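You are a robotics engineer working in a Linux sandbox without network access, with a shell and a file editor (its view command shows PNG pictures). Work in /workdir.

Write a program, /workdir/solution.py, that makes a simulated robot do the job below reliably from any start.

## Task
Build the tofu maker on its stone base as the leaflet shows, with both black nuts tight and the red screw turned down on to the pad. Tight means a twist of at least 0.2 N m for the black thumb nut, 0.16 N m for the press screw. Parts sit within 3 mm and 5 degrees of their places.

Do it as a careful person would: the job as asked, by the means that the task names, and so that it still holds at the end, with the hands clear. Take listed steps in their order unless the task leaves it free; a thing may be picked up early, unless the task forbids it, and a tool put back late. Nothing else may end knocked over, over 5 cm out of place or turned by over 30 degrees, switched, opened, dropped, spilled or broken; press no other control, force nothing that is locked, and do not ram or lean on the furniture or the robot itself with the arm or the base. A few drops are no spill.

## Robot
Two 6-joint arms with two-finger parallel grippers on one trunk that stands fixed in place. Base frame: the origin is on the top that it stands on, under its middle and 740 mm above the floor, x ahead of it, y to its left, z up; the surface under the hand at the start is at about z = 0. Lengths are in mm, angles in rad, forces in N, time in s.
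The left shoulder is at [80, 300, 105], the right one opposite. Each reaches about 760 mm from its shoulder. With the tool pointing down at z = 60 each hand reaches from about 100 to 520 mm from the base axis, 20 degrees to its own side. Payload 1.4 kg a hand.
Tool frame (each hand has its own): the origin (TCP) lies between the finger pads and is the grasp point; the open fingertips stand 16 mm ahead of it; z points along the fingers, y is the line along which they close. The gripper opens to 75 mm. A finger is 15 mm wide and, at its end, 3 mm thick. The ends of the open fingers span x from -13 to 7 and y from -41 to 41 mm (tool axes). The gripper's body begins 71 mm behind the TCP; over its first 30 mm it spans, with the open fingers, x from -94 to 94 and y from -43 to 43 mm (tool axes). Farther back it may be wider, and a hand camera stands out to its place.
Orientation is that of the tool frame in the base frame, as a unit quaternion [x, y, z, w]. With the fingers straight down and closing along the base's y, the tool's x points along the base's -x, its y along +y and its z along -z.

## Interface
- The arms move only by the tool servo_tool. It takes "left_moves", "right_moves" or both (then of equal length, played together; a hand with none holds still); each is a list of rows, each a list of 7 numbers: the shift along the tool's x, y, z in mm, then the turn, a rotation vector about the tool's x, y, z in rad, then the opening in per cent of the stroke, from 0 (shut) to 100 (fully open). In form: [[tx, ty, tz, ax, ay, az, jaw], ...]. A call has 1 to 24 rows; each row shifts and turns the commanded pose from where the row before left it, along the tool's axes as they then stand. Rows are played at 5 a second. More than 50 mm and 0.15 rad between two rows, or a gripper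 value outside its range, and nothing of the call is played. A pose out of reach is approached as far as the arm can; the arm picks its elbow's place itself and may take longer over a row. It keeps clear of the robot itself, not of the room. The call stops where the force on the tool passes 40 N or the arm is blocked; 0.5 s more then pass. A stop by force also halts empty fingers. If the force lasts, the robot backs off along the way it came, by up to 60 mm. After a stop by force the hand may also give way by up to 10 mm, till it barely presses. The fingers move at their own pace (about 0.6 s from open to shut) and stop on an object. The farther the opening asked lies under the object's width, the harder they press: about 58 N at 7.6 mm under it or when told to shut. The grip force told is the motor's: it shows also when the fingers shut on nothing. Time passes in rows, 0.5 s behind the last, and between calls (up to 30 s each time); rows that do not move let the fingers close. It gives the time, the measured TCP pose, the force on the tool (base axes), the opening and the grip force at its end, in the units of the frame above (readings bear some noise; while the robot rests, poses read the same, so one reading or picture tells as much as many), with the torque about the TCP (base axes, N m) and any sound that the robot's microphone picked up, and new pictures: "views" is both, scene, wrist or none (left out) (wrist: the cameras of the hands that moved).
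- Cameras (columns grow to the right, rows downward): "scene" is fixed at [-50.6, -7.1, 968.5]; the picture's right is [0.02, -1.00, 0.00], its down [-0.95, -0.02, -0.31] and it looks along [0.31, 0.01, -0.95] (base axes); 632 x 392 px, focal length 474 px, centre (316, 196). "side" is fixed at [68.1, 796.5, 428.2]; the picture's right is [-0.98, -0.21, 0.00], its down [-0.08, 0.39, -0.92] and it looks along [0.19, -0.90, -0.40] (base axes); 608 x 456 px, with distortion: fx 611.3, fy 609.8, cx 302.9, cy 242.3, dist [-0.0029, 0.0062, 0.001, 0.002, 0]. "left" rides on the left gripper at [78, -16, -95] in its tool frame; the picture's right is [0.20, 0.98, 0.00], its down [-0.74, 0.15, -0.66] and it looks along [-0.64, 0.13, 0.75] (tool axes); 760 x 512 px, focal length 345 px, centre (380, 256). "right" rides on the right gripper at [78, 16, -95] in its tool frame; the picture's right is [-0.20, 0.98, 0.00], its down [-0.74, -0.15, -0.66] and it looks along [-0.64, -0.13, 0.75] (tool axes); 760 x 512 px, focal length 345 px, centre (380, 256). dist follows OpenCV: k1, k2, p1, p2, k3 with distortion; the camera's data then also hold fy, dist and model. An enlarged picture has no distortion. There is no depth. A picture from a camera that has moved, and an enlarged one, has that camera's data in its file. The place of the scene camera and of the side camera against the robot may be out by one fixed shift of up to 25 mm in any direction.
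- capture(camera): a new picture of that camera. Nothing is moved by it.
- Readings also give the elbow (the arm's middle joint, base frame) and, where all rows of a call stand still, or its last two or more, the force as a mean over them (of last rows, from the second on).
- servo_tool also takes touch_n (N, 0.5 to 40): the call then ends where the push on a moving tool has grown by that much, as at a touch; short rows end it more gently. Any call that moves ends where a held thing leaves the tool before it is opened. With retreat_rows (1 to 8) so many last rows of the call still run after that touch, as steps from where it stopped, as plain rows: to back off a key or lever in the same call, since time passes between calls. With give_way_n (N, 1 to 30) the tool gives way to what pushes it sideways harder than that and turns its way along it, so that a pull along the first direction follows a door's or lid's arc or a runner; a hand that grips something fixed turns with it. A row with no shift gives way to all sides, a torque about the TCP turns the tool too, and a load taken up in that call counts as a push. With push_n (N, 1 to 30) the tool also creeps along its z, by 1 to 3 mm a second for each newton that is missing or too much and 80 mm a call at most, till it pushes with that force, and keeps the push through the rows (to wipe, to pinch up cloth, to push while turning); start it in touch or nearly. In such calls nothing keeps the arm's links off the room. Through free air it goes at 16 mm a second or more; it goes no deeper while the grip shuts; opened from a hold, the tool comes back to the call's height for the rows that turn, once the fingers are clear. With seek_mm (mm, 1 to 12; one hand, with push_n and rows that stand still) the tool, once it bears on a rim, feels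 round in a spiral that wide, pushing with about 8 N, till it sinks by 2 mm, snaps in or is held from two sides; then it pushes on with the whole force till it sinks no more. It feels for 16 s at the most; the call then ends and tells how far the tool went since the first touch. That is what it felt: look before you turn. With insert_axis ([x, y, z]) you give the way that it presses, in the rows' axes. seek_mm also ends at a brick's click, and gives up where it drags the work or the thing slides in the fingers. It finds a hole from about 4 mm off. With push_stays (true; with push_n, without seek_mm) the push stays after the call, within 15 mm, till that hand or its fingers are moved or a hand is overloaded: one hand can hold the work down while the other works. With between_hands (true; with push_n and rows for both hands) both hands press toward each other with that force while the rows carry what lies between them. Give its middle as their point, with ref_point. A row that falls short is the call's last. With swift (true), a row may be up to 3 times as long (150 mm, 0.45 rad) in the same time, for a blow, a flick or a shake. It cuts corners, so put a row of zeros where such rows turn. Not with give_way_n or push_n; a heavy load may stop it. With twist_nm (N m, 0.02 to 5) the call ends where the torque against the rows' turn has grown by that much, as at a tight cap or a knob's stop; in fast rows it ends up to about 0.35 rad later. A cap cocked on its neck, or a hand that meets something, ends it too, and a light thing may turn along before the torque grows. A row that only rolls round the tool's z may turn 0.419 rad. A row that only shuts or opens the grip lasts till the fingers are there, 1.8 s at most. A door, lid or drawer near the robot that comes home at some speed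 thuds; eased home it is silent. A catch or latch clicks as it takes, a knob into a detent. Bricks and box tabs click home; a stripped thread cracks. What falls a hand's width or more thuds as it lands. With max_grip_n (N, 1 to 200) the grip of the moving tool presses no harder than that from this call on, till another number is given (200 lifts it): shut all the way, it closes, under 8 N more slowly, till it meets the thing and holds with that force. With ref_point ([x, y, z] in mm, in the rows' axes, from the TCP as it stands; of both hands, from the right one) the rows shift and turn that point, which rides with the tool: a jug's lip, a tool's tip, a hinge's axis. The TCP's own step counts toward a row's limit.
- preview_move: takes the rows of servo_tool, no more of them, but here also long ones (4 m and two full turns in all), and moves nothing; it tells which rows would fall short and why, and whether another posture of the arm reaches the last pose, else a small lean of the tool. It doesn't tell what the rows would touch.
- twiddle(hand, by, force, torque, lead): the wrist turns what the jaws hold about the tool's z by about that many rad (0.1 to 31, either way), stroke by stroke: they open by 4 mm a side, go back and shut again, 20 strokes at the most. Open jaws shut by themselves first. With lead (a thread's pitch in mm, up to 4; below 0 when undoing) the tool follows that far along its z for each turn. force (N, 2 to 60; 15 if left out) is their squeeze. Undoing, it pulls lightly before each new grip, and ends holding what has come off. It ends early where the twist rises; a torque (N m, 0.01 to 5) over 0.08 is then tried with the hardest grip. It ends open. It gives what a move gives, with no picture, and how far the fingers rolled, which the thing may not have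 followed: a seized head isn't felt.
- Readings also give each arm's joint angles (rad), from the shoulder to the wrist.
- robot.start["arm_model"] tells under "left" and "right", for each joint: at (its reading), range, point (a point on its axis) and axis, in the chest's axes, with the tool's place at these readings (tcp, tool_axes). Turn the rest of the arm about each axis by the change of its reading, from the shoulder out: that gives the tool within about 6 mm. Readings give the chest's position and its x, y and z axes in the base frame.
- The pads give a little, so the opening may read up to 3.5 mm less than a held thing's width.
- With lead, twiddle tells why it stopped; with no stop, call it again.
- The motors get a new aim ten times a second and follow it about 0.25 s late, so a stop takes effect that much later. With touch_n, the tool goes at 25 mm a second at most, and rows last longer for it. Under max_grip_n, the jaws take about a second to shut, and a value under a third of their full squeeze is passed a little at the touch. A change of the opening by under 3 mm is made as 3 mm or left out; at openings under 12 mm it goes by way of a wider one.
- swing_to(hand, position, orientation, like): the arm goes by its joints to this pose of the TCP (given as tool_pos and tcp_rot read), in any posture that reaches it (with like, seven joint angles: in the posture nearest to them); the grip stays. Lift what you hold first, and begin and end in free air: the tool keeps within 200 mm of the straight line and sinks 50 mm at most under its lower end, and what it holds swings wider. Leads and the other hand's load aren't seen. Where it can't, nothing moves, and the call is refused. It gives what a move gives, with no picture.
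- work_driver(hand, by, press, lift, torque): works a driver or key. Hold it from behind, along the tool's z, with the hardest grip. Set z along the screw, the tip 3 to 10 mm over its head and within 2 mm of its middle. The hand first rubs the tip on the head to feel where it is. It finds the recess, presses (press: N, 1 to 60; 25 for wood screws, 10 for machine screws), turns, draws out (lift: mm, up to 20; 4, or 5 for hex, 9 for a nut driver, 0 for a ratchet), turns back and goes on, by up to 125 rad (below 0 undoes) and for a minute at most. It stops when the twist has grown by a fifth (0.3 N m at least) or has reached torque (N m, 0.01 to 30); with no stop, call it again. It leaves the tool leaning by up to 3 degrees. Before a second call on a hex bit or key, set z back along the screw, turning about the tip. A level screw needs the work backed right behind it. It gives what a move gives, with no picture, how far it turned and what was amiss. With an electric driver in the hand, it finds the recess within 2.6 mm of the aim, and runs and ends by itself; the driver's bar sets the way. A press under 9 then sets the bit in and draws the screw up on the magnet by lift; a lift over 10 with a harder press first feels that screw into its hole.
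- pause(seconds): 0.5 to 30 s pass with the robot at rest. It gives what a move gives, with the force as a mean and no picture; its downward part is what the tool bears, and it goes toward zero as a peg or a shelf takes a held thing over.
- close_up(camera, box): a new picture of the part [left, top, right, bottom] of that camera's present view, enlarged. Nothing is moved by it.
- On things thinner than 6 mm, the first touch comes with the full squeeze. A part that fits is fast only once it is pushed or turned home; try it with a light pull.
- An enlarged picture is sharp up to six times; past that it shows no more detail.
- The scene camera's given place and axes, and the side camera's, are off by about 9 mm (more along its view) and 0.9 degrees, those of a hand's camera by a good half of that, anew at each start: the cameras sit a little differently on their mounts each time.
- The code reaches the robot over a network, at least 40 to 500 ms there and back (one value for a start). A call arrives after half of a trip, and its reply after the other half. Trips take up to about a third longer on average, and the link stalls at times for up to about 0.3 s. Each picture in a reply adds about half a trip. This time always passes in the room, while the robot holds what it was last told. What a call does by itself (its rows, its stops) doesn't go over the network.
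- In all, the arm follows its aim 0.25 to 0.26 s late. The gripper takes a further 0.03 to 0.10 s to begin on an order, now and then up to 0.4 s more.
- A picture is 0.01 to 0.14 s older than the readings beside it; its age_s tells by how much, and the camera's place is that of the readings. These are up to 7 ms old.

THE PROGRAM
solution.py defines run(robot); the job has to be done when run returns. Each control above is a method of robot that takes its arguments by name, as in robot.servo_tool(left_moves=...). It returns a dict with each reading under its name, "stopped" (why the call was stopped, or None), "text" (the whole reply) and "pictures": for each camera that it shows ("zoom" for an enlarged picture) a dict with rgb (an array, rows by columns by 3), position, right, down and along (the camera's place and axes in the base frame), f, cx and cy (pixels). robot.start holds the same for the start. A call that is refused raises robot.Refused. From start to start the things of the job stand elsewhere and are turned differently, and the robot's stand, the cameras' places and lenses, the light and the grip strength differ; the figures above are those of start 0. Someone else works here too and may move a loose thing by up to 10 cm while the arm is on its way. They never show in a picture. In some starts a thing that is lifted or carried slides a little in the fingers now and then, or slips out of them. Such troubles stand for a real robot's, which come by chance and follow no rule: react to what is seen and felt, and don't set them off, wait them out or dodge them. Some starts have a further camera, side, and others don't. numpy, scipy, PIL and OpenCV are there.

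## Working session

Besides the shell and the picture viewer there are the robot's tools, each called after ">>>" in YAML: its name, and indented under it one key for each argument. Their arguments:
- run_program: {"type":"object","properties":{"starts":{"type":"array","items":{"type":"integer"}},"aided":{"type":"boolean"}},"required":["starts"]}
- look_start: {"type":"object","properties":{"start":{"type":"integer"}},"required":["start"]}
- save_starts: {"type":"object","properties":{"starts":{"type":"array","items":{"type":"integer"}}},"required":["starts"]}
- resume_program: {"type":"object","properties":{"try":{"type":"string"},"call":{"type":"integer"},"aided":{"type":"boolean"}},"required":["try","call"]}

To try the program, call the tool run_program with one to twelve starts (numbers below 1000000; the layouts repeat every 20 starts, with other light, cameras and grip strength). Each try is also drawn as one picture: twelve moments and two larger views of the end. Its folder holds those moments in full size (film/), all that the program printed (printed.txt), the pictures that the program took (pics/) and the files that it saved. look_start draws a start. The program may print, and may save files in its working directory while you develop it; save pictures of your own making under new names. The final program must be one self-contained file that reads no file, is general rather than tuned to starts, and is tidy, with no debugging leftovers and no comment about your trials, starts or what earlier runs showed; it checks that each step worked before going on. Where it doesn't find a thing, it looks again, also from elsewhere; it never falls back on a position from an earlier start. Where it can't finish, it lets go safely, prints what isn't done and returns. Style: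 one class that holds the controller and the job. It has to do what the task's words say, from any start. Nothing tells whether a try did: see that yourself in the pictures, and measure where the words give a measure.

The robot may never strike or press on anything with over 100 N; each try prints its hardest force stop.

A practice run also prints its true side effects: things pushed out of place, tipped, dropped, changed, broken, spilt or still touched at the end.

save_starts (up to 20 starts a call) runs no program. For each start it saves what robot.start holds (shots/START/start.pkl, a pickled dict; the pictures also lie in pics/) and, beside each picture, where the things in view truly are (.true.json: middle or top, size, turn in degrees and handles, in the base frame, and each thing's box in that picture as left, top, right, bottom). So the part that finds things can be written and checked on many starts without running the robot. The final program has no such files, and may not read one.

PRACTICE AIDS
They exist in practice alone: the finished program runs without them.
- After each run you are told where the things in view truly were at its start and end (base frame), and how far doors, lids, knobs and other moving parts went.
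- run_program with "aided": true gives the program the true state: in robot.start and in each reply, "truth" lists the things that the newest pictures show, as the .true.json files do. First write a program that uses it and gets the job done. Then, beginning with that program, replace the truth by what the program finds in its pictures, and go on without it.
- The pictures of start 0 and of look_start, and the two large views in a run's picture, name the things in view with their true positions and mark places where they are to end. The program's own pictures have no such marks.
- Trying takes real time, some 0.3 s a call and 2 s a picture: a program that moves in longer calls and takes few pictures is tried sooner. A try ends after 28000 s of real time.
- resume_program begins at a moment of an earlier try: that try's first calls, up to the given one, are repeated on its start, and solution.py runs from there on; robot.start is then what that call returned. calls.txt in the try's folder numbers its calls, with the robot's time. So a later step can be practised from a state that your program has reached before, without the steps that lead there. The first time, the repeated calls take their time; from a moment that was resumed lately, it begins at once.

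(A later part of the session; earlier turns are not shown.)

```bash
cd /workdir && cat src/h_find.py; cat build.sh res.sh; cat tmp/drop5.py; cat src/c_parts.py
```

```text
    # ------------------------------------------------------------ finding and checking

    def missing(self):
        kinds = list(KIT)
        for thing in self.things:
            kinds.remove(thing.kind)
        return kinds

    def forget(self, thing):
        self.things = [other for other in self.things if other is not thing]
        self.lost.append(thing)

    def scene_view(self):
        """The scene camera's whole view, put together from four enlarged pictures."""
        high, wide = (size // 2 for size in self.scene_size)
        tiles = [[self.robot.close_up(camera="scene", box=[x, y, x + wide, y + high])["pictures"]["zoom"]
                  for x in (0, wide)] for y in (0, high)]
        whole = np.vstack([np.hstack([tile["rgb"] for tile in row]) for row in tiles])
        return self.view_of(dict(tiles[0][0], rgb=whole), self.scene)

    def buried(self, shape, place):
        """The share of a shape that would lie within the known things."""
        inside = [(apply(inverse(world(thing)) @ place, shape.inner) @ planes[:, :3].T + planes[:, 3]).max(1) < -0.7
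                  for thing in self.things for planes in thing.shape.solids]
        return np.any(inside, axis=0).mean()

    def overlaps(self, kind, place):
        """Tells whether a part at a place would stand in or on a known thing."""
        shape, sunk = SHAPES[kind], shifted(place, -Z * 3)
        return self.buried(shape, place) > 0.1 or any(distance_between(other.shape, other.local, shape, sunk, 0) < -1.5
                                                      for other in self.things if other.parent is None)

    def best_guess(self, view, table, kind, guesses):
        """The guess that fits a view best as a part of a kind, if any is good enough."""
        body, best = new_frame(None, None, SHAPES[kind], 0.5), (0, None)
        for guess in itertools.islice((guess for guess in guesses if not self.overlaps(kind, guess)), 7):
            trial = self.trial_fit([view], body, guess, spread(3, 3, 2, 0.5, 0.5, 3), 6)
            colour, bare = top_colour(view, table, trial.place, kind)
            merit = trial.share + 0.3 * colour + 0.2 * bare
            log("   guess", kind, trial.place[:3, 3], "%.2f %.0f %.2f %.2f" % (trial.share, trial.amount, colour, bare))
            if trial.share > 0.48 and trial.amount > 5 and colour > 0.45 and merit > max(best[0], 0.8):
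                best = (merit, best[1]) if self.overlaps(kind, trial.place) else (merit, trial.place)
        return best[1]

    def discover(self, view):
        """Looks in a view for the parts that are missing, and takes those found into the belief."""
        table, count = table_tint(view), len(self.things)
        for kind in dict.fromkeys(self.missing()) if table is not None else []:
            foot, unsure, tilt = (7, 4, 1.2) if kind in HOLDERS else (0, 0.1, 0.05)
            guesses = top_guesses(view, table, kind, foot, *(SURROUNDINGS if kind == "base" else WORKSPACE))
            while kind in self.missing():
                place = self.best_guess(view, table, kind, guesses)
                if place is None:
                    break
                self.add_thing(kind, levelled(place, foot), spread(30, 30, unsure, tilt, tilt, 6))
        if len(self.things) > count:
            self.observe([view], 3)
            self.things = self.things[:count] + [thing for thing in self.things[count:] if thing.share >= SEEN]

    def viewpoints(self, arm, place, earlier):
        """Poses from which a hand's camera sees a place from aslant, each with a cost. That is higher from afar, along
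        the place's axes, and from the side of an earlier view."""
        target = place[:3, 3]
        out, used = target - arm.linkage.point[0], [unit(world(view.frame)[:3, 3] - target) for view in earlier]
        veers = np.arange(-75, 76, 15) * DEG
        for veer, lean, side, up in itertools.product(veers, (12, 22, 32), (0, -0.5, 0.5), (0.25, 0.1, 0.4)):
            tool = hand_pose((0, 0, 0), np.arctan2(out[1], out[0]) + veer, lean * DEG)
            camera = tool @ arm.camera.local
            back = camera[:3, :3] @ -unit((side, -up, 1))
            square = abs(wrap(yaw_of(tool) - yaw_of(place) - 45 * DEG, 90 * DEG))
            cost = (abs(veer) + 1.5 * square + lean / 200 + 2 * abs(side) + 0.2 * abs(up - 0.25)
                    + sum(5 * max(0.9 - np.linalg.norm(back - way), 0) for way in used))
            for distance in range(200, 401, 20):
                goal = shifted(tool, target + back * distance - camera[:3, 3])
                if goal[2, 3] > self.floor() + 25:
                    yield cost + distance / 60 + 3 * ((arm is self.left) != (target[1] > -100)), arm, goal

    def view_from_aslant(self, place, earlier=()):
        """Looks at a place, if it can be with the hand on its side of the table; gives the view."""
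        options = [option for arm in self.arms for option in self.viewpoints(arm, place, earlier)]
        for _, arm, goal in sorted(options, key=lambda option: option[0]):
            angles = angles_for(arm, goal, None, 5 * DEG)
            if angles is not None and self.clearance(arm, angles, STROKE, None, None, 18, self.floor()) >= 18:
                self.travel(arm, goal, 45)
                return arm.view
        raise Trouble("no hand can get a view of a place")

    def reaches(self, seat):
        """Tells whether the left hand could hold a nut on a seat."""
        place = self.facing(self.left, seat, 0, 0)
        return any(angles_for(self.left, place @ grip) is not None for _, grip in HOLDS["nut"].grips)

    def search(self):
        """Looks from more and more places till all parts are found."""
        for arm in self.arms:
            self.park(arm)
        self.first_scene = self.scene_view()
        self.discover(self.first_scene)
        self.first_scene = frozen(self.first_scene)
        for spot in self.draws.permutation(LOOKOUTS):
            if self.named("base") and not all(self.reaches(self.nut_place(end)) for end in (1, -1)):
                raise Trouble("the base stands beyond the hands' reach")
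            if not self.missing():
                break
            view = self.view_from_aslant(flat_pose(*spot, 20, self.draws.uniform(0, np.pi / 2)))
            self.discover(self.scene_view())
            self.discover(view)
        if self.missing():
            raise Trouble("not found: " + ", ".join(self.missing()))

    def refit(self, views, thing, fall):
        """The best fit of a thing in views, anywhere near its last place or up to so far under it."""
        top = thing.local
        starts = [shifted(top, -Z * depth) for depth in np.linspace(0, fall, int(abs(fall) / 5) + 1)]
        trials = [self.trial_fit(views, thing, start, spread(2, 2, 2, 1.5, 1.5, 2), 6) for start in starts]
        if max(trial.share for trial in trials) < 0.68:
            for start in starts[::-2]:
                thing.local = start
                wide = spread(8, 8, 3, 4, 3, 6)
                for step in likely_steps(views[-1], [thing], self.things, [thing], wide, self.draws, 3):
                    trials.append(self.trial_fit(views, thing, nudged(start, step), spread(3, 3, 3, 3, 3, 3), 5))
        thing.local = top
        best = max(trials, key=lambda trial: np.sqrt(trial.amount) * (trial.share - 0.35))
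        log("INSPECT", thing.kind, "%.2f %.0f" % (best.share, best.amount), d6(gap(top, best.place)), [round(float(t.share), 2) for t in trials])
        return best

    def settled(self, views, thing, free):
        """A fit as good as the free one with the thing level at a height that it may rest at, or None."""
        for start in (levelled(free.place, height) for height in thing.levels):
            miss = gap(start, free.place)
            if abs(miss[2]) < 4.5 and np.linalg.norm(miss[3:]) < 6 * DEG:
                trial = self.trial_fit(views, thing, start, LEVEL, 6)
                log("  level", "%.2f" % trial.share, d6(miss))
                if trial.share > free.share - 0.04:
                    return trial
        return None

    def inspect(self, thing):
        """Looks at a thing that was let go, fell or was not seen, and fits it afresh; gives the view that shows it.
        Forgets the thing if it is not there."""
        thing.fall = thing.fall or 0
        fall, views = min(thing.fall, thing.local[2, 3]), []
        while len(views) < 3:
            view = self.view_from_aslant(shifted(thing.local @ pose(thing.shape.ball[0] * 0.7), -Z * fall / 2), views)
            views.append(frozen(view))
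            free = self.refit(views, thing, fall)
            level = self.settled(views, thing, free)
            best = level or free
            if best.share > (FOUND - 0.04 if len(views) > 1 else FOUND + 0.06 if level else 1):
                thing.placed = thing.placed and self.sits(best.place, thing.kind, thing.local, 4)
                self.relocate(thing, best.place, LEVEL if level else spread(2, 2, 1, 1, 1, 2))
                thing.fall, thing.misses, thing.checked = None, 0, True
                self.observe([view], 3)
                return view
        if thing.placed and support(look_for(views, [thing], self.things, 3))[0] > 0.3:
            thing.fall, thing.misses = None, 0
        else:
            self.forget(thing)
        return None

    def known(self):
        return [(thing.kind, world(thing)) for thing in self.things]

    def marked(self, view, kind):
        """A view kept as it is now, with its evidence for a part of a kind."""
        view = frozen(view)
        view.evidence = colour_evidence(view, kind, self.known())
        return view

    def scene_evidence(self, kind, changes_only):
        """The scene camera's view with its evidence for a part of a kind, maybe only where the scene has changed."""
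        for arm in self.arms:
            self.park(arm)
        scene = self.marked(self.scene_view(), kind)
        if changes_only:
            once = covered(scene, [(SHAPES[kind], place) for other, place in self.first_known if other == kind])
            stale = unchanged(scene, self.first_scene) & ~once
            taken = covered(scene, [(thing.shape, thing.local) for thing in self.things])
            scene.evidence[stale] = np.where(taken, 0, -0.5)[stale]
        scene.evidence[covered(scene, [(limbs_of(arm), np.eye(4)) for arm in self.arms])] = 0
        return scene

    def hunt(self, views, sharp, thing, region, hints):
        """Fits of a part, however it lies, to the colours in views and to the edges in the sharp ones; the best first.
        Where it has stood, where it was to go and what lay under it are tried as well as the hints."""
        def tried(start):
            trial = self.trial_fit(sharp, thing, start, spread(3, 3, 3, 6, 6, 6), 8)
            trial.colour = colour_score(views, thing.shape, trial.place[None])[0]
            trial.buried = self.buried(thing.shape, trial.place)
            trial.merit = np.sqrt(trial.amount * max(trial.colour + 0.1, 0)) * max(trial.share - 0.3, 0.02)
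            trial.merit *= np.exp(-5 * trial.buried)
            log("   hunt", trial.place[:3, 3], trial.place[:3, 2], "%.2f %.0f %.2f %.2f" % (trial.share, trial.amount, trial.colour, trial.buried))
            return trial

        starts = likely_poses(views, thing.shape, region, self.draws, 12 if thing.shape.ball[1] > 30 else 24)
        starts += hints + thing.seats + [levelled(thing.local, height) for height in set(thing.levels)]
        trials = sorted(map(tried, starts), key=lambda trial: -trial.merit)
        trials += [tried(flipped(thing.shape, trial.place)) for trial in trials[:3]]
        return sorted(trials, key=lambda trial: -trial.merit)

    def follow_lead(self, scene, thing, lead):
        """Looks from three sides for a lost part that may lie at a pose or near it; gives its fit, or None."""
        views, hints, best = [], [lead], None
        for reach in (130, 40, 30):
            spot = apply(hints[0], thing.shape.ball[0])
            try:
                views.append(self.marked(self.view_from_aslant(pose(spot), views), thing.kind))
            except Trouble:
                break
            if len(views) == 2 and np.hypot(*(spot - thing.local[:3, 3])[:2]) < 100:
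                hints.append(self.refit(views, thing, thing.local[2, 3]).place)
            region = spot[:2] + np.array([[-1], [1]]) * (thing.shape.ball[1] + reach)
            best, *others = self.hunt([scene] + views, views, thing, region, hints)
            log("LEAD", len(views), best.place[:3, 3], best.place[:3, 2], "%.2f %.0f %.2f" % (best.share, best.amount, best.colour))
            if best.colour < (0.2 if best.share < 0.35 else 0.05 if best.share < 0.65 else -0.05):
                return None
            hints = [trial.place for trial in [best] + others[:3]]
        if len(views) < 2 or best.share < FOUND - 0.04 or best.amount < 0.4 * thing.shape.ball[1] or best.buried > 0.25:
            return None
        if thing.kind in ("plate", "beam") and best.place[2, 2] < 0:
            best.place = flipped(thing.shape, best.place)
        return self.settled(views, thing, best) or best

    def leads(self, scene, thing):
        """Poses to look at for a lost part: where the scene camera shows its like, where it was last, then all over."""
        table, middle = table_tint(scene), thing.shape.ball[0]
        guesses = [] if table is None else top_guesses(scene, table, thing.kind, 0, *WORKSPACE)
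        upright, leads = self.best_guess(scene, table, thing.kind, guesses), []
        for trial in self.hunt([scene], [scene], thing, WORKSPACE, [] if upright is None else [upright]):
            if trial.colour > 0.05 and all(np.linalg.norm(apply(trial.place - lead, middle)) > 60 for lead in leads):
                leads.append(trial.place)
        spots = [thing.local[:2, 3], *sorted(LOOKOUTS, key=lambda spot: np.linalg.norm(spot - thing.local[:2, 3]))]
        return leads[:3] + [flat_pose(*spot, 10) for spot in spots]

    def recover(self, thing):
        """Finds a part that fell or was moved: first where the scene has changed, then anywhere."""
        for changes_only in (True, False):
            scene = self.scene_evidence(thing.kind, changes_only)
            for lead in self.leads(scene, thing)[:None if changes_only else 3]:
                best = self.follow_lead(scene, thing, lead)
                if best:
                    self.relocate(thing, best.place, spread(2, 2, 1, 1, 1, 2))
                    thing.fall, thing.misses, thing.checked, thing.placed = None, 0, True, False
                    self.lost = [other for other in self.lost if other is not thing]
                    self.things.append(thing)
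                    return
        raise Trouble("the %s is not found" % thing.kind)

    def confirm(self, thing, share):
        """Makes sure that the newest picture shows a thing where it is believed to be."""
        if thing.share < share:
            thing.fall = 0
            raise Trouble("the %s is not seen where it was" % thing.kind)

    def mark_surroundings(self):
        """Notes what raised parts stand in, and fences off the table beyond the kit, where other things stand."""
        for thing in self.things:
            place = levelled(thing.local, 0)
            known = any(np.linalg.norm(holder.local[:3, 3] - place[:3, 3]) < 15 for holder in self.holders)
            if thing.kind in HOLDERS and 3 < thing.local[2, 3] < 16 and thing.local[2, 2] > 0.99 and not known:
                self.holders.append(new_frame(place, None, HOLDERS[thing.kind]))
        first, now = (np.vstack([apply(place, SHAPES[kind].skin) for kind, place in known]).max(0)
                      for known in (self.first_known, self.known()))
        far, side, _ = np.maximum(first, now - (10, 25, 0))
        front = [(far + x, y, z) for x, z in ((22, 0), (300, 0), (170, 265), (300, 265)) for y in (-400, 700)]
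        flank = box_corners((120, side + 40, 0), (far, side + 200, 75))
        self.fences = [new_frame(np.eye(4), None, hull_shape(front, flank))]

    def doubtful(self):
        """The things that were let go, and those that the pictures keep missing unless later parts hold them."""
        latest = [kind for kind, _ in self.steps() if self.named(kind, True)][-1:]
        return [thing for thing in self.things
                if thing.fall is not None or thing.misses >= 3 and (thing.kind in latest or not thing.placed)]

    def take_stock(self):
        """Frees the hands, and makes sure of every part whose place is in doubt, or comes into doubt on the way."""
        for arm in self.arms:
            if arm.held:
                self.put_back(arm)
        for _ in range(2):
            for thing in self.doubtful():
                self.inspect(thing)
            while self.lost:
                self.recover(self.lost[0])
        self.mark_surroundings()

    def survey(self):
        """Finds the kit, and learns from it how far off each arm's readings are."""
        self.search()
        self.view_from_aslant(self.on_base(0, 0, 50))
        walls = self.named("long wall") + self.named("short wall")
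        middle = np.mean([wall.local[:3, 3] for wall in walls], axis=0) + Z * 30
        self.view_from_aslant(pose(middle, walls[0].local[:3, :3]))
        self.first_known = self.known()
#!/bin/bash
# build.sh final | build.sh <dev file>
cd /workdir
if [ "$1" = final ]; then cat src/*.py | grep -v '^ *log(' > solution.py; else cat $(ls src/*.py | grep -v z_run) tmp/devjob.py "$1" > solution.py; fi
python3 -m py_compile solution.py && wc -l solution.py
#!/bin/bash
# res.sh <run> <call> : dev build that resumes from a dump
cd /workdir
cat > tmp/res.py <<EOT
def run(robot):
    s=Dev.__new__(Dev); s.robot=Counting(robot); s.load('/workdir/runs/$1/s%04d.pkl'%$2)
    steps=[${3:-99}]; adv=s.advance
    def advance():
        r=adv(); steps[0]-=1; return r and steps[0]>0
    s.advance=advance
    try: s.carry_on()
    except Exception as e: traceback.print_exc(file=LOG[0]); print('CRASH',s.robot.n,repr(e))
    log('END',s.robot.n,s.robot.last['t'],time.process_time())
EOT
./build.sh tmp/res.py
class Drop(Dev):
    def plan(s,seed,p):
        s.rng=np.random.default_rng(seed); s.todo=[k for k in KIT[1:] if s.rng.uniform()<p.get(k,0.0)]; s.count=None
    def survey(s):
        super().survey()
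        if s.named("pad")[0].local[0,3]<105: s.todo=[]
    def pick(s,arm,thing,hold):
        s.count=None
        r=super().pick(arm,thing,hold)
        if thing.kind in s.todo and hasattr(hold,'put') and s.rng.uniform()<(1 if arm is s.left else 0) and getattr(s,'spared',None) is not thing:
            s.todo.remove(thing.kind); s.count=0; s.spared=thing
        return r
    def play(s,arm,aims,*a,**k):
        if arm.held and s.count is not None and len(aims)>2:
            s.count-=1
            if s.count<0:
                s.count=None; super().play(arm,aims[:int(s.rng.integers(1,len(aims)))])
                t=s.release(arm,0); s.set_jaw(arm,min(75,arm.opening+14),rest=3); s.forget(t)
                log('DROP',t.kind,t.local[:3,3]); print('DROP',t.kind,t.local[:3,3].round().astype(int).tolist(),end=' ')
                raise Trouble('.')
        return super().play(arm,aims,*a,**k)
    def recover(s,thing):
        super().recover(thing); print(' found',thing.local[:3,3].round().astype(int).tolist(),int(np.arccos(thing.local[2,2])/DEG),s.err(thing))
def run(robot):
    s=Drop(robot); s.plan(int(abs(robot.start['left_tool_pos'][0]*10+robot.start['right_tool_pos'][2]*1000)),{'screw':1,'pad':0.7,'nut':0.4,'short wall':0.4})
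    try: s.build()
    except Exception as e: traceback.print_exc(file=LOG[0]); print('CRASH',s.robot.n,repr(e))
    log('END',s.robot.n,s.robot.last['t'],time.process_time())

# ---------------------------------------------------------------- the kit and the gripper
# Each part's frame lies in the middle of its underside, x along its length.

SLAB_TOP, POST_X, SHOULDER, POST_TOP = 32.0, 108.0, 142.0, 176.0
LONG_WALL_Y, SHORT_WALL_X, WALL_HEIGHT = 37.0, 61.0, 60.0


def base_shape():
    s = new_shape()
    add_box(s, (0, 0, 0), (250, 130, SLAB_TOP), 3.0, 0.7)
    for side in (-1, 1):
        add_turned(s, (side * POST_X, 0, 0), [(7.5, SLAB_TOP), (7.5, SHOULDER)])
        add_turned(s, (side * POST_X, 0, 0), [(4, SHOULDER), (4, POST_TOP - 1), (3, POST_TOP)])
        add_turned(s, (side * 30, 0, SLAB_TOP), [(4, 0), (4, 7.5), (2.5, 9)])
        add_box(s, (0, side * 46.8, SLAB_TOP), (90, 5.5, 8), 1.3, 0.6)
        for end in (-1, 1):
            add_box(s, (end * 89, side * LONG_WALL_Y, SLAB_TOP), (5.5, 20, 8), 1.3, 0.6)
    return finished(s)


def plate_shape():
    s = new_shape()
    add_box(s, (0, 0, 0), (108, 60, 12), 0.6)
    for side in (-1, 1):
        add_hole(s, (side * 30, 0, 12), 4.8)
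        for k in range(-3, 4):
            add_hole(s, (k * 15, side * 18, 12), 1.8)
    return finished(s)


def wall_shape(length, notch_x, notches_up):
    end, inner, outer, top, floor = length / 2, notch_x - 6.5, notch_x + 6.5, WALL_HEIGHT, 29.5
    half = [(end, 0), (end, top), (outer, top), (outer, floor), (inner, floor), (inner, top)]
    ring = half + [(-x, z) for x, z in half[::-1]]
    blocks = [(-end, end, 0, floor), (-inner, inner, floor, top), (outer, end, floor, top), (-end, -outer, floor, top)]
    if not notches_up:
        ring = [(x, top - z) for x, z in ring[::-1]]
        blocks = [(a, b, top - high, top - low) for a, b, low, high in blocks]
    s = new_shape()
    add_prism(s, ring, (X, Z, Y), (-6, 6), 0.6)
    for a, b, low, high in blocks:
        add_solid(s, box_corners((a, -6, low), (b, 6, high)))
    return finished(s)


def board_shape():
    s = new_shape()
    add_box(s, (0, 0, 0), (107, 59, 12), 2.0)
    add_box(s, (0, 0, 12), (148, 22, 20), 2.0)
    add_turned(s, (0, 0, 32), [(4, 0), (4, 6.5), (2.5, 8)])
    return finished(s)


def pad_shape():
    s = new_shape()
    add_turned(s, (0, 0, 0), [(14, 0), (14, 14.5), (12.5, 16)])
    add_hole(s, (0, 0, 0), 4.5, -1, 2.0)
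    return finished(s)


def beam_shape():
    s = new_shape()
    add_box(s, (0, 0, 0), (246, 30, 20))
    for x, size in ((-POST_X, 4.6), (0, 5.3), (POST_X, 4.6)):
        add_hole(s, (x, 0, 20), size, weight=2.0)
    return finished(s)


def nut_shape():
    s = new_shape()
    add_turned(s, (0, 0, 0), [(8, 0), (8, 5)], weight=0.5)
    add_turned(s, (0, 0, 0), [(12.75, 5), (12.75, 16)])
    add_hole(s, (0, 0, 16), 4.25)
    add_hole(s, (0, 0, 0), 4.25, -1)
    return finished(s)


def screw_shape():
    s = new_shape()
    add_turned(s, (0, 0, 0), [(4.7, 0), (4.7, 52)], weight=0.7)
    angles = (np.arange(48) + 0.5) * np.pi / 24
    size, rate = 19.25 + 2.6 * np.cos(6 * angles), -15.6 * np.sin(6 * angles)
    out = np.c_[np.cos(angles), np.sin(angles), np.zeros(48)]
    tangent = unit(out * rate[:, None] + cross(Z, out) * size[:, None])
    for height, face, radius in ((52, -Z, 0.5), (70, Z, 1.0)):
        add_pieces(s, out * size[:, None] + Z * height, tangent, cross(tangent, Z), face, 2.9, radius, CONVEX, 1.0)
    for lobe in range(6):
        axes = turn(Z * lobe * np.pi / 3)
        for side in (X, -X):
            add_line(s, axes @ (17.6, 0, 52), axes @ (17.6, 0, 69), side, side, 4.25, TUBE)
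        lump = [(0, -8), (0, 8), (14, -8), (14, 8), (21.5, -1.5), (21.5, 1.5)]
        add_solid(s, [axes @ (x, y, z) for x, y in lump for z in (52, 70)])
    return finished(s)


def hull_shape(*hulls):
    s = new_shape()
    for corners in hulls:
        add_solid(s, corners)
    return finished(s)


def finger_shape(side):
    """A finger with its pad in the plane y = 0."""
    s = new_shape()
    flip = np.array([1, side, 1])
    tip_in, tip_out, tip_back = (5.7, 0, 14.9), (5.7, 2.8, 14.9), (-6.9, 0, 14.9)
    knee, root_out, root_in, heel = (5.9, 7.5, -12.1), (5.8, 19.8, -41.1), (12.4, 2.8, -41.1), (-46.5, 1.8, -31.1)
    for start, end, faces in ((tip_in, root_in, (X, -Y)), (tip_out, knee, (X, Y)), (knee, root_out, (X, Y)),
                              (tip_in, tip_out, (X, Z)), (tip_in, tip_back, (-Y, Z)), (tip_back, heel, (-Y, Z - X))):
        start, end = flip * start, flip * end
        along = unit(end - start)
        add_line(s, start, end, *(flip * face - along * (flip * face @ along) for face in faces))
    levels = [(16, -7, 7, 0, 3), (-11, -29, 8, 0, 7.5), (-34, -52, 10, 1, 18), (-53, -94, 12, 1, 27),
              (-71, -94, 14, 1, 33)]
    for pair in zip(levels, levels[1:]):
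        add_solid(s, [flip * (x, y, z) for z, back, front, inner, outer in pair
                      for x in (back, front) for y in (inner, outer)])
    return finished(s)


def palm_shape():
    angles = np.arange(8) * np.pi / 4
    motor = [(-44 + 34 * np.cos(a), 34 * np.sin(a), z) for a in angles for z in (-90, -200)]
    return hull_shape(box_corners((-94, -43, -92), (7, 43, -71)), box_corners((-90, -17, -112), (-70, 17, -90)), motor)


def lens_shape(side):
    """The hand camera on its stalk; side is the sign of its y."""
    axes = np.array([[-0.203 * side, 0.979, 0], [-0.738, -0.153 * side, -0.657], [-0.643, -0.133 * side, 0.754]])
    cube = box_corners((-12, -12, -25), (12, 12, 0)) @ axes + (78, 16 * side, -95)
    stalk = np.vstack([box_corners((-6, -6, -6), (6, 6, 6)) + end for end in ((-15, 0, -135), (80, 17 * side, -112))])
    return hull_shape(cube, stalk)


FINGERS = {side: finger_shape(side) for side in (1, -1)}
PALM = palm_shape()
LENSES = {"left": lens_shape(-1), "right": lens_shape(1)}
HEELS = [(-94, -43, -53), (-94, 43, -53)]
HAND_CORNERS = np.vstack([HEELS] + [shape.skin[ConvexHull(shape.skin).vertices] for shape in (PALM, *LENSES.values())])
SHAPES = {"base": base_shape(), "plate": plate_shape(), "board": board_shape(), "pad": pad_shape(),
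          "long wall": wall_shape(170, SHORT_WALL_X, True), "short wall": wall_shape(120, LONG_WALL_Y, False),
          "beam": beam_shape(), "nut": nut_shape(), "screw": screw_shape()}

# What a part that stands raised at the start stands in: a stretch of the rack, or the screw's stand at any turn.
RACK = hull_shape(box_corners((-32, -22, 0), (32, 22, 20)))
STAND = hull_shape([(34 * np.cos(a), 34 * np.sin(a), z) for a in np.arange(12) * np.pi / 6 for z in (0, 32)])
HOLDERS = {"long wall": RACK, "short wall": RACK, "screw": STAND}
```

```bash
cd /workdir && ls runs | tail -20 && cat tmp/lg.sh && cat src/e_arm.py
```

```text
047_start13
047_start16
047_start17
047_start2
047_start4
048_start316
048_start317
048_start318
048_start319
048_start320
048_start321
048_start322
048_start323
048_start324
048_start325
048_start326
048_start327
049_start316
049_start323
050_start316
#!/bin/bash
# lg.sh run from to [pattern to drop]
python3 - "$@" <<'PY'
import sys,re
run,a,b=sys.argv[1],int(sys.argv[2]),int(sys.argv[3]); drop=sys.argv[4] if len(sys.argv)>4 else 'hunt|guess|seen|stir|level'
n=0
for l in open(f'/workdir/runs/{run}/log.txt'):
    m=re.match(r'\s*#(\d+)',l)
    if m: n=int(m[1])
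    if a<=n<=b and not re.search(drop,l): print(re.sub(r'\s+',' ',l.replace('array','')).strip()[:210])
PY


# ---------------------------------------------------------------- arm kinematics

JOINTS = [0, 1, 3, 4, 5, 6]
STROKE = 75.0
STIFFNESS = np.array([80, 80, 80, 40, 10, 10]) * 1000.0  # N mm a rad
LEAST_BEND = 28 * DEG  # of the elbow; a straighter arm no longer follows its aims

# The terms of an arm's error: for each joint an offset, a backlash, a sag and a passing play, then how the tool and
# the arm's foot are set off. The readings are taken to be right about the TCP's place at the start.
OFFSET, BACKLASH, SAG, PLAY, TOOL, FOOT = (slice(6 * i, 6 * i + 6) for i in range(6))
ERROR_SIGMA = np.array([[0.6, 0.5, 0.6, 3.2, 2.0, 2.8], [0.08, 0.03, 0.03, 0.04, 0.08, 0.05],
                        [0.01, 0.3, 0.5, 0.6, 0.6, 0.1], [0.07, 0.06, 0.07, 0.1, 0.1, 0.1],
                        [40, 30, 40, 0.3, 0.3, 0.3], [50, 50, 50, 0.25, 0.25, 0.1]]).ravel() * DEG
ERROR_DRIFT = np.repeat([0.03, 0, 0.1, 0, 0.1, 0.3], 6) * ERROR_SIGMA

# The terms of how far a joint rests from its aim: its friction band, its droop, and a shift of the commanded pose.
BAND = slice(0, 6)
LAG_START = np.r_[np.array([0.27, 0.6, 0.52, 0.4, 0.42, 0.45]) * DEG, np.zeros(9)]
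LAG_SIGMA = np.repeat([0.12 * DEG, 0.25 * DEG, 2.0], [6, 6, 3])
LAG_DRIFT = np.repeat([0.01 * DEG, 0.06 * DEG, 0.4], [6, 6, 3])


def new_linkage(start, hand):
    model = start["arm_model"][hand]
    chest = pose(start["chest position"], Rotation.from_matrix(np.array(start["chest axes"]).T).as_matrix())
    tool = pose(model["tcp"], Rotation.from_matrix(np.array(model["tool_axes"]).T).as_matrix())
    ranges = np.array(model["range"])[JOINTS]
    ranges[2, 0] = max(ranges[2, 0], LEAST_BEND)
    return SimpleNamespace(at=np.array(model["at"])[JOINTS], range=ranges,
                           point=apply(chest, np.array(model["point"])[JOINTS]), tool=chest @ tool,
                           axis=unit(np.array(model["axis"])[JOINTS] @ chest[:3, :3].T))


def forward(linkage, angles):
    """The tool's pose, and a point and the direction of each joint's axis."""
    T, points, axes = np.eye(4), [], []
    for point, axis, change in zip(linkage.point, linkage.axis, angles - linkage.at):
        points.append(T[:3, :3] @ point + T[:3, 3])
        axes.append(T[:3, :3] @ axis)
        R = turn(axis * change)
        T = T @ pose(point - R @ point, R)
    return T @ linkage.tool, np.array(points), np.array(axes)


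def gap(A, B):
    """The shift and the turn, along the base's axes, that lead from A to B."""
    return np.r_[B[:3, 3] - A[:3, 3], turn_vector(B[:3, :3] @ A[:3, :3].T)]


def jacobian(T, points, axes):
    return np.vstack([cross(axes, T[:3, 3] - points).T, axes.T])


def solve_joints(linkage, goal, angles):
    """The joint angles nearest to the given ones that reach the goal, or None."""
    scale = np.array([1, 1, 1, 200, 200, 200])
    for _ in range(25):
        T, points, axes = forward(linkage, angles)
        miss = gap(T, goal) * scale
        if np.abs(miss).max() < 0.01:
            return angles
        J = jacobian(T, points, axes) * scale[:, None]
        step = np.linalg.solve(J.T @ J + 10 * np.eye(6), J.T @ miss)
        angles = angles + step * min(1, 0.5 / np.abs(step).max())
    return None


def hand_pose(place, heading, lean=0.0):
    """Fingers down, the hand camera looking toward the heading, the fingers leaning that way (both in rad)."""
    return pose(place, turn(Z * heading) @ turn(-Y * lean) @ np.diag([-1.0, 1, -1]))


def read_pose(reply, hand):
    return pose(reply[hand + "_tool_pos"], Rotation.from_quat(reply[hand + "_tcp_rot"]).as_matrix())


def read_joints(reply, hand):
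    return np.array(reply[hand + "_joint angles"])[JOINTS]


def new_arm(start, hand):
    """Angles are as read, way is each joint's last direction, and tried holds the poses used in the present step."""
    tool = new_frame(read_pose(start, hand))
    error = np.zeros(len(ERROR_SIGMA))
    error[BACKLASH] = np.array([-0.1, 0, 0, -0.02, -0.07, -0.02]) * DEG
    return SimpleNamespace(
        hand=hand, linkage=new_linkage(start, hand), tool=tool, command=tool.local, error=error, foot=np.eye(4),
        camera=new_frame(inverse(tool.local) @ camera_pose(start["pictures"][hand]), tool),
        fingers=[new_frame(np.eye(4), tool, FINGERS[side], 1.5) for side in (1, -1)],
        palm=new_frame(np.eye(4), tool, PALM, 2.0), lens=new_frame(np.eye(4), tool, LENSES[hand]),
        angles=read_joints(start, hand), way=np.zeros(6), lag=LAG_START, lag_cov=np.diag(LAG_SIGMA ** 2),
        jaw=STROKE, opening=STROKE, force=np.zeros(3), torque=np.zeros(3), held=None, tried=[])


def limbs_of(arm):
    """A generous shape round a whole arm as it stands, in the base frame."""
    joints = np.vstack([forward(arm.linkage, arm.angles)[1], apply(arm.tool.local, [(-40, 0, -70), (60, 0, -110)])])
    sizes = (60, 65, 65, 65, 65, 65, 55, 35)
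    lumps = [box_corners(joint - size, joint + size) for joint, size in zip(joints, sizes)]
    return hull_shape(*(np.vstack(pair) for pair in zip(lumps, lumps[1:])))


def error_terms(arm, angles, way):
    """The matrix that turns an arm's error terms into joint angle errors."""
    T, points, axes = forward(arm.linkage, angles)
    load = dot(cross(apply(T, (-44, 0, -90)) - points, -Z), axes) / 300
    return np.hstack([np.eye(6), np.diag(way), np.diag(load), np.eye(6), np.zeros((6, 12))])


def foot_error(arm):
    """The motion, in the base frame, by which the whole arm is set off."""
    R = turn(arm.error[FOOT][3:])
    home, bent = (forward(arm.linkage, arm.linkage.at + way * arm.error[OFFSET])[0][:3, 3] for way in (0, 1))
    return pose(home + arm.error[FOOT][:3] - R @ bent, R)


def set_error(arm, error):
    arm.error = error
    arm.foot = foot_error(arm)
    arm.tool.local = true_pose(arm, arm.angles, arm.way)


def true_pose(arm, angles, way=np.zeros(6)):
    """Where the tool truly is at these readings."""
    bent = forward(arm.linkage, angles + error_terms(arm, angles, way) @ arm.error)[0]
    return nudged(arm.foot @ bent, arm.error[TOOL])


def error_effect(arm):
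    """How the tool's true pose, along its own axes, changes with the arm's error terms."""
    terms = error_terms(arm, arm.angles, arm.way)
    now = forward(arm.linkage, arm.angles + terms @ arm.error)
    home = forward(arm.linkage, arm.linkage.at + arm.error[OFFSET])
    effect = jacobian(*now) @ terms
    effect[:3, OFFSET] -= jacobian(*home)[:3]
    effect[:, FOOT] = np.eye(6)
    effect[:3, FOOT][:, 3:] = cross(np.eye(3), now[0][:3, 3] - home[0][:3, 3]).T
    effect = np.kron(np.eye(2), arm.tool.local[:3, :3].T) @ effect
    effect[:, TOOL] = np.eye(6)
    return effect


def angles_for(arm, goal, near=None, margin=1.5 * DEG):
    """The readings at which the tool is truly at the goal, or None if that is out of the joints' range."""
    if near is None:
        offset = goal[:3, 3] - arm.linkage.point[0]
        bearing = np.arctan2(offset[1], offset[0])
        twist = wrap(np.arctan2(-goal[1, 0], -goal[0, 0]) - bearing)
        senses = np.sign(arm.linkage.axis[[0, 5], 2])
        near = np.array([bearing * senses[0], 0.4, 1.5, 1.0, np.pi / 2, twist * senses[1]])
    angles = solve_joints(arm.linkage, inverse(arm.foot) @ goal @ inverse(nudged(np.eye(4), arm.error[TOOL])), near)
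    if angles is None:
        return None
    angles = angles - error_terms(arm, angles - arm.error[OFFSET], np.zeros(6)) @ arm.error
    return angles if joint_room(arm, angles) > margin else None


def joint_room(arm, angles):
    return min((angles - arm.linkage.range[:, 0]).min(), (arm.linkage.range[:, 1] - angles).min())


def path_through(arm, poses, near):
    """The readings for each of a row of poses, or None if one is out of reach."""
    path = [near]
    for goal in poses:
        path.append(angles_for(arm, goal, path[-1]))
        if path[-1] is None:
            return None


def straight(start, goal, step=15.0, angle=0.1):
    """Poses along the straight way to the goal, at most a step and an angle apart."""
    way = gap(start, goal)
    count = int(max(np.linalg.norm(way[:3]) / step, np.linalg.norm(way[3:]) / angle)) + 1
    shares = np.arange(1, count + 1) / count
    return [pose(start[:3, 3] + way[:3] * s, turn(way[3:] * s) @ start[:3, :3]) for s in shares]


def nearest_on(poses, place):
    """The pose along a row of poses that is nearest to a given one."""
    fine = poses[:1] + [step for a, b in zip(poses, poses[1:]) for step in straight(a, b, 0.5, 0.004)]
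    return min(fine, key=lambda step: np.linalg.norm(gap(step, place) * (1, 1, 1, 200, 200, 200)))


def paced(arm, path, pace):
    """The path at one entry a row: pace mm a row at the most, easing in and out."""
    poses = [forward(arm.linkage, angles)[0] for angles in path]
    steps = np.array([gap(a, b) for a, b in zip(poses, poses[1:])])
    rows = np.maximum(np.linalg.norm(steps[:, :3], axis=1) / pace, np.linalg.norm(steps[:, 3:], axis=1) / 0.12)
    run = np.r_[0, np.cumsum(rows + 1e-6)]
    rates = np.ones(int(np.ceil(run[-1])) + (2 if run[-1] > 1.5 else 0))
    if len(rates) > 3:
        rates[0], rates[-2:] = 0.45, (0.6, 0.25)
    marks = np.cumsum(rates) / rates.sum() * run[-1]
    return np.column_stack([np.interp(marks, run, column) for column in np.asarray(path).T])


def strain(arm, point, force):
    """How far the joints' aims must lie beyond the joints for the hand to press with a force (N) at a point."""
    _, points, axes = forward(arm.linkage, arm.angles)
    return dot(cross(point - points, force), axes) / STIFFNESS


def lag_terms(arm, angles, way):
    """The matrix that turns an arm's lag terms into how far the aims lie beyond the joints."""
    shifts = np.linalg.lstsq(jacobian(*forward(arm.linkage, angles)), np.eye(6, 3), rcond=1e-5)[0]
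    return np.hstack([np.diag(way), np.eye(6), np.clip(shifts, -DEG, DEG)])


def slack_aim(arm, angles):
    """The aims that leave the joints at these readings with no strain."""
    return angles + lag_terms(arm, angles, np.zeros(6)) @ arm.lag


def learn_lag(arm, before, aim, last_step):
    """Learns from where the joints came to rest in free air, and from those that stuck under more than their band."""
    moved = (np.abs(arm.angles - before) > 0.4 * DEG) & (np.abs(last_step) > 0.05 * DEG)
    pull = aim - slack_aim(arm, arm.angles)
    told = moved | (np.abs(pull) > 1.6 * arm.lag[BAND])
    terms = lag_terms(arm, arm.angles, np.where(moved, np.sign(last_step), 1.6 * np.sign(pull)))[told]
    surprise = (aim - arm.angles)[told] - terms @ arm.lag
    cov = arm.lag_cov + np.diag(LAG_DRIFT ** 2) * min(0.1 + np.abs(arm.angles - before).max(), 1)
    gain = cov @ terms.T @ np.linalg.inv(terms @ cov @ terms.T + np.diag((DEG ** 2 + surprise ** 2) / 16))
    arm.lag, arm.lag_cov = arm.lag + gain @ surprise, cov - gain @ terms @ cov


def present_aim(arm):
    """The joint aims of the commanded pose."""
    aim = solve_joints(arm.linkage, arm.command, arm.angles)
    return arm.angles if aim is None else aim


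def aims_for(arm, path):
    """The joint aims that make the joints follow the path in spite of friction and backlash."""
    band = arm.lag[BAND]
    lag = np.clip(present_aim(arm) - slack_aim(arm, arm.angles), -2 * band, 2 * band)
    before, way, aims = arm.angles + arm.error[BACKLASH] * arm.way, arm.way.copy(), []
    for angles in path:
        step = angles - before
        moving = np.abs(step) > 0.02 * DEG
        way = np.where(moving, np.sign(step), way)
        firm = np.clip(0.7 + np.abs(angles - arm.angles) / (2 * DEG), 0, 1) * band
        lag = np.where(moving, way * np.where(firm < band, np.maximum(lag * way, firm), firm), lag)
        before = np.where(moving, angles, before)
        aims.append(slack_aim(arm, angles) - arm.error[BACKLASH] * way + lag)
    return aims
```

```bash
cd /workdir && ls runs/050* | head -30; grep -n -E "TROUBLE|MOVE|SET|pull" runs/050*/log.txt | head -80
```

```text
calls.txt
film
film.png
first.pkl
log.txt
o0340.jpg
o0343.jpg
o0345.jpg
o0346.jpg
o0347.jpg
o0349.jpg
o0353.jpg
o0354.jpg
o0355.jpg
o0358.jpg
o0365.jpg
o0367.jpg
o0368.jpg
o0369.jpg
o0371.jpg
o0374.jpg
o0375.jpg
o0383.jpg
o0388.jpg
o0390.jpg
o0391.jpg
o0392.jpg
o0393.jpg
o0395.jpg
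o0398.jpg
14:MOVE beam left 20 35.0 [ 18.6 -12.9  10. ] (array([233.5,  -1.6,   0. ]), array([0., 0., 1.]))
51:MOVE beam left 30 0.0 [30.  0. 20.] None
88:SET beam [ 0.4 -0.1 -0.3 -0.1 -0.   0.1]
91:MOVE nut left 25.5 0.0 [-5.  0. 22.] None
123:pull 0.7638154138458617 [-1.1 -1.1 -0.8]
211:SET nut [ 0.3 -0.1 -0.1]
213:MOVE nut left 25.5 0.0 [-5.  0. 22.] None
259:pull 0.8531481240075323 [ 1.6 -1.2 -0.1]
349:SET nut [-0.   0.2 -0. ]
351:MOVE screw right 39 0.0 [-3.  0. 66.] None
377:TROUBLE 595 the right arm was stopped: out of reach
406:MOVE screw right 39 0.0 [-3.  0. 66.] None
446:pull 19.85299816671082 [-2.2 -6.3 -5.3]
472:pull 23.87358264600894 [-1.4 -4.6 -3.5]
498:pull 16.9793359974567 [-0.8 -2.5 -2.2]
499:TROUBLE 665 the screw does not take on its thread
545:MOVE screw right 39 0.0 [-6.9 -4.  66. ] None
555:TROUBLE 702 the right arm was stopped: out of reach
557:MOVE screw right 39 0.0 [-6.9 -4.  66. ] None
602:pull 26.478718276515536 [-0.8 -1.  -1.5]
628:pull 18.767286603780576 [-1.1 -4.2 -2.7]
666:pull 20.13422965086184 [-1.   0.4  0.7]
667:TROUBLE 768 the screw does not take on its thread
724:MOVE screw right 39 0.0 [-6.9 -4.  66. ] None
772:pull 15.320565317762345 [ 0.   1.2 -0.9]
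799:pull 17.14256725131665 [-0.1  1.3 -0.6]
832:pull 25.101317805400612 [-2.1 -8.2 -6.3]
833:TROUBLE 875 the screw does not take on its thread
867:MOVE screw right 39 0.0 [-3.  0. 66.] None
871:TROUBLE 898 the right arm was stopped: out of reach
873:MOVE screw right 39 0.0 [-3.  0. 66.] None
876:TROUBLE 899 the right arm was stopped: out of reach
878:MOVE screw right 39 0.0 [-6.9 -4.  66. ] None
928:pull 21.315775107325123 [-1.3 -2.4 -1.7]
960:pull 18.664562347424265 [-0.1  1.2  0.8]
1004:pull 18.148896985897437 [1.2 4.1 1.9]
```

```bash
cd /workdir && sed -n 351,378p runs/050_start316/log.txt | cut -c1-230; sed -n 580,597p runs/050_start316/calls.txt | cut -c1-260; cat tmp/devjob.py
```

```text
MOVE screw right 39 0.0 [-3.  0. 66.] None
PICK right screw [174.1 278.7   5.9]
#581 left at [284.3 370.7 228.7] miss [ 5.7 -0.7 -3.8 -0.9  1.  -0.7] F [1.6 0.  1.7]
#583 right at [170.7 274.7 233.2] miss [ 4.2  1.8 -7.8 -0.7 -0.1 -0.3] F [-0.3 -3.1 -1. ]
  #584 t=1653.5 cpu0.1 seen Sc67(2 -0 -0)
#584 right at [171.7 276.8 110.4] miss [ 3.8 -0.9  8.8  1.2 -0.5  0.1] F [1.3 7.2 1.3]
  #585 t=1655.4 cpu0.1 seen Sc65(2 -1 -0)
#585 right at [170.3 277.6  96.8] miss [ 3.7 -0.1  1.3  0.5 -0.2 -0.3] F [0.6 5.9 2.1]
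  #586 t=1657.1 cpu0.1 seen B93(2 -1 -0) Sc69(2 -0 -0)
#586 right at [171.6 276.2  95.3] miss [ 2.7  0.9  1.7  0.5 -0.3 -0.3] F [1.7 7.1 1.1]
  #587 t=1658.8 cpu0.1 seen Sc66(2 -0 -0)
#587 right at [173.7 276.4  96.4] miss [ 0.8  0.9  0.7 -0.   0.  -0.2] F [1.3 3.8 0.4]
  #588 t=1661.3 cpu0.1 seen B78(2 -1 -0) Sc63(2 -0 -0)
#588 right at [173.3 275.2  68.8] miss [ 2.3  1.8  3.4  0.4 -0.1 -0.2] F [0.7 2.1 0.9]
  #589 t=1663.0 cpu0.1 seen B80(2 -1 -0) Sc65(2 -0 -0)
#589 right at [172.8 275.8  70.9] miss [ 1.8  1.3  1.1  0.3 -0.1 -0.2] F [-1.3 -4.1 -1.4]
  #590 t=1664.6 cpu0.1 seen B97(2 -1 -0) Sc67(2 -0 -0)
#590 right at [173.2 279.9  79.5] miss [ 0.9 -2.5 -7.  -0.9  0.1 -0.2] F [-0.3 -1.1  0.6]
  #591 t=1666.3 cpu0.1 seen B75(2 -1 -0) Sc66(2 -0 -0)
#591 right at [173.2 275.4  66.6] miss [ 1.4  1.6  5.3  0.3 -0.1 -0.1] F [-1.6 -5.1 -1.2]
  #592 t=1668.0 cpu0.1 seen B83(2 -1 -0) Sc65(2 -0 -0)
#592 right at [174.4 276.5  70.7] miss [-0.1  0.4  1.1  0.2  0.1  0. ] F [-0.4 -0.2  0.1]
  #594 held screw 0.80 vis 67 op 38.6 grip 59.4 [-0.6 -0.3  0.7 -0.  -0.8 -0.6] (1 1 0) 
  #594 t=1672.4 cpu0.0 seen 
#594 right at [175.8 273.8 107.3] miss [ 0.3  1.4 -1.4  0.2  0.  -0. ] F [-1.4 -6.  -2.5]
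  #595 TEXT ['right hand out of reach, approached as far as the arm can: row 9 (row 9: the arm is stretched; short by 10.0 mm and 0.017 rad)']
TROUBLE 595 the right arm was stopped: out of reach
#596 right at [174.8 274.9 264.6] miss [-0.3 -0.2 16.2  2.2 -1.2  0.8] F [3.1 9.8 5. ]
580 1637.9 s servo_tool
581 1644.0 s servo_tool
582 1650.0 s servo_tool
583 1651.2 s servo_tool
584 1653.5 s servo_tool
585 1655.4 s servo_tool
586 1657.1 s servo_tool
587 1658.8 s servo_tool
588 1661.3 s servo_tool
589 1663.0 s servo_tool
590 1664.6 s servo_tool
591 1666.3 s servo_tool
592 1668.0 s servo_tool
593 1670.0 s servo_tool
594 1672.4 s servo_tool
595 1675.7 s servo_tool
596 1677.0 s servo_tool
597 1679.7 s servo_tool


# ======================= dev only
import pickle, time, traceback, os, glob
np.set_printoptions(precision=1,suppress=True,linewidth=170)
NAMES={'tofu maker base':'base','drain plate':'plate','long mould wall':'long wall','short mould wall':'short wall','pressing board':'board','pressure pad':'pad','cross beam':'beam','black thumb nut':'nut','press screw':'screw'}
SHORT={'base':'B','plate':'P','long wall':'L','short wall':'S','board':'Bd','pad':'Pd','beam':'Bm','nut':'N','screw':'Sc'}
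def d6(v): return np.r_[v[:3],v[3:]/DEG]
LOG=[None]; SAVE=[True]
def log(*a):
    if LOG[0] is None: LOG[0]=open('log.txt','w')
    print(*a,file=LOG[0],flush=True)
def overlay(view,bodies,blockers,scale=1):
    im=cv2.resize(view.rgb[...,::-1],None,fx=scale,fy=scale,interpolation=cv2.INTER_CUBIC).copy()
    for b in bodies:
        s=outline(view,b,blockers)
        for p,a,l,lb in zip(s.pixel,s.along,s.length,s.limb):
            q=[tuple((((p+k*a*min(l,14)*0.25)+0.5)*scale*16-8).astype(int).tolist()) for k in(-1,1)]
            cv2.line(im,q[0],q[1],(0,255,0) if lb else (255,255,0),1,cv2.LINE_AA,4)
    return im
def bare(r):
    return dict(r,pictures={c:{k:v for k,v in p.items() if k!='rgb'} for c,p in r.get('pictures',{}).items()})
class Counting:
    def __init__(s,r):
        s._r=r; s.n=0; s.start=r.start; s.Refused=r.Refused; s.last=r.start; s.truth=r.start.get('truth')
        s.f=open('rec.pkl','wb') if SAVE[0] else None
        if s.f: pickle.dump(('start',{},bare(r.start)),s.f)
    def __getattr__(s,k):
        f=getattr(s._r,k)
        def g(**kw):
            s.n+=1
            try: r=f(**kw)
            except s.Refused as e:
                if s.f: pickle.dump((k,kw,str(e)),s.f); s.f.flush()
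                raise
            if s.f: pickle.dump((k,kw,bare(r)),s.f); s.f.flush()
            if 't' in r: s.last=r
            if r.get('truth'): s.truth=r['truth']
            extra=[l for l in r.get('text','').split('\n') if l and not l.startswith(('t:','left_','right_','chest','left joints','right joints','taken'))]
            if extra and k=='servo_tool': log(f'  #{s.n} TEXT',extra)
            return r
        return g
class Dev(TofuBuilder):
    def __init__(s,robot):
        super().__init__(Counting(robot))
    def from_truth(s):
        for t in s.robot.start['truth']:
            if t['name'] in NAMES:
                k=NAMES[t['name']]
                s.add_thing(k,flat_pose(*t['centre'][:2],t['foot_top_z'][0],t['yaw']*DEG),spread(1,1,1,3,3,3) if k=='screw' else spread(1,1,.6,.8,.3,1) if 'wall' in k else spread(1,1,.05,.03,.03,1))
    def err(s,b):
        T=world(b); ts=[t for t in s.robot.truth or [] if NAMES.get(t['name'])==b.kind]
        if not ts: return ''
        c=apply(T,(b.shape.skin.min(0)+b.shape.skin.max(0))/2)
        t=min(ts,key=lambda t:np.linalg.norm(c[:2]-t['centre'][:2])); z=apply(T,b.shape.skin)[:,2].min()
        return '(%.0f %.0f %.0f%s)'%(*(c[:2]-t['centre'][:2]),z-t['foot_top_z'][0],' tilt%s'%t['tilt'] if t.get('tilt') else '')
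    def observe(s,views,*a,**k):
        t0=time.process_time(); r=super().observe(views,*a,**k)
        if SAVE[0]: cv2.imwrite(f'o{s.robot.n:04d}.jpg',overlay(views[0],s.things,s.things))
        log(f'  #{s.robot.n} t={s.robot.last["t"]} cpu{time.process_time()-t0:.1f} seen',' '.join(f"{SHORT[b.kind]}{int(b.share*100)}{s.err(b) if any(b is x for x in r) else '!'}" for b in s.things if b.share and b.parent is None))
        return r
    def track(s,arm):
        h=arm.held.local; super().track(arm); d=d6(between(np.eye(4),arm.held.local@inverse(h)))
        log(f'  #{s.robot.n} held {arm.held.kind} {arm.held.share:.2f} vis {outline(arm.view,arm.held,s.things).weight.sum():.0f} op {arm.opening} grip {s.robot.last[arm.hand+"_grip_force"]}',d,s.err(arm.held),'SLID' if np.abs(d).max()>3 else '')
    def pick(s,arm,thing,hold):
        log('PICK',arm.hand,thing.kind,thing.local[:3,3]); return super().pick(arm,thing,hold)
    def follow(s,arm,path,*a,**k):
        r=super().follow(arm,path,*a,**k)
        log(f'#{s.robot.n} {arm.hand} at',arm.tool.local[:3,3],'miss',d6(gap(arm.tool.local,true_pose(arm,path[-1]))),'F',arm.force)
        return r
    def discover(s,view):
        t0=time.process_time(); super().discover(view); log('DISCOVER cpu %.1f missing'%(time.process_time()-t0),s.missing())
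    def follow_lead(s,scene,thing,spot):
        s._views=[]; log('FOLLOW',thing.kind,spot[:3,3],spot[:3,2]); r=super().follow_lead(scene,thing,spot)
        if SAVE[0]:
            lite=lambda v:dict(rgb=v.rgb,f=v.f,centre=v.centre,cam=world(v.frame),hands=[world(h) for h in v.hands])
            pickle.dump(dict(kind=thing.kind,views=[lite(v) for v in [scene]+s._views],things=[(t.kind,t.local) for t in s.things],truth=s.robot.truth,last=thing.local,seats=thing.seats,levels=thing.levels,lead=spot,first=lite(s.first_scene),first_known=s.first_known,found=r and r.place),open('h%04d.pkl'%s.robot.n,'wb'))
            if r:
                b=new_frame(r.place,None,thing.shape); cv2.imwrite('h%04d.jpg'%s.robot.n,np.hstack([overlay(v,[b],s.things+[b]) for v in s._views]))
        if r: h=thing.local; thing.local=r.place; log('FOUND',thing.kind,r.place[:3,3],'z axis',r.place[:3,2].round(2).tolist(),'%.2f'%r.share,s.err(thing)); thing.local=h
        del s._views
        return r
    def marked(s,view,kind):
        v=super().marked(view,kind); getattr(s,'_views',[]).append(v); return v
    def advance(s):
        if SAVE[0]: s.dump('s%04d'%s.robot.n)
        return super().advance()
    def install(s,kind,place):
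        log('INSTALL',kind,'call',s.robot.n,'t',s.robot.last['t'],'cpu %.0f'%time.process_time())
        return super().install(kind,place)
    def dump(s,name):
        r=s.robot; s.robot=None; v=[(a,a.__dict__.pop('view',None)) for a in s.arms]
        sh=[(t,t.shape) for t in s.things+s.lost]; fs=s.first_scene
        if fs is not None:
            if not os.path.exists('first.pkl'): pickle.dump(fs,open('first.pkl','wb'))
            s.first_scene=os.path.abspath('first.pkl')
        for t,_ in sh: t.shape=None
        pickle.dump(dict({k:v for k,v in s.__dict__.items() if not callable(v) and k!='mishaps'},calls=r.n),open(name+'.pkl','wb')); s.robot=r
        for t,x in sh: t.shape=x
        s.first_scene=fs
        for a,x in v: a.view=x
    def load(s,f):
        r=s.robot; s.__dict__.update(pickle.load(open(f,'rb'))); s.robot=r; s.mishaps=(Trouble,r.Refused); s.left,s.right=s.arms; r.n=s.calls
        for a in s.arms: vars(a).setdefault('tried',[]); vars(a).setdefault('lag',LAG_START); vars(a).setdefault('lag_cov',np.diag(LAG_SIGMA**2))
        vars(s).setdefault('scene_size',(392,632)); vars(s).setdefault('lost',[]); vars(s).setdefault('dead_ends',0); vars(s).setdefault('failed',[])
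        if not vars(s).get('first_known'): s.first_known=[(t.kind,t.local) for t in pickle.load(open(sorted(glob.glob(os.path.dirname(f)+'/s*.pkl'))[0],'rb'))['things']]
        if isinstance(vars(s).get('first_scene'),str): s.first_scene=pickle.load(open(os.path.dirname(f)+'/first.pkl','rb'))
        for a in s.arms: a.palm.shape=PALM; a.fingers[0].shape,a.fingers[1].shape=FINGERS[1],FINGERS[-1]
        for t in s.things+s.lost: t.shape=SHAPES[t.kind]; vars(t).setdefault('levels',[0.]); vars(t).setdefault('hold',None); vars(t).setdefault('seats',[t.origin] if hasattr(t,'origin') else [])
    def carry_on(s):
        s.survey=lambda:None; s.calibrate=lambda a:None
        s.build()
```

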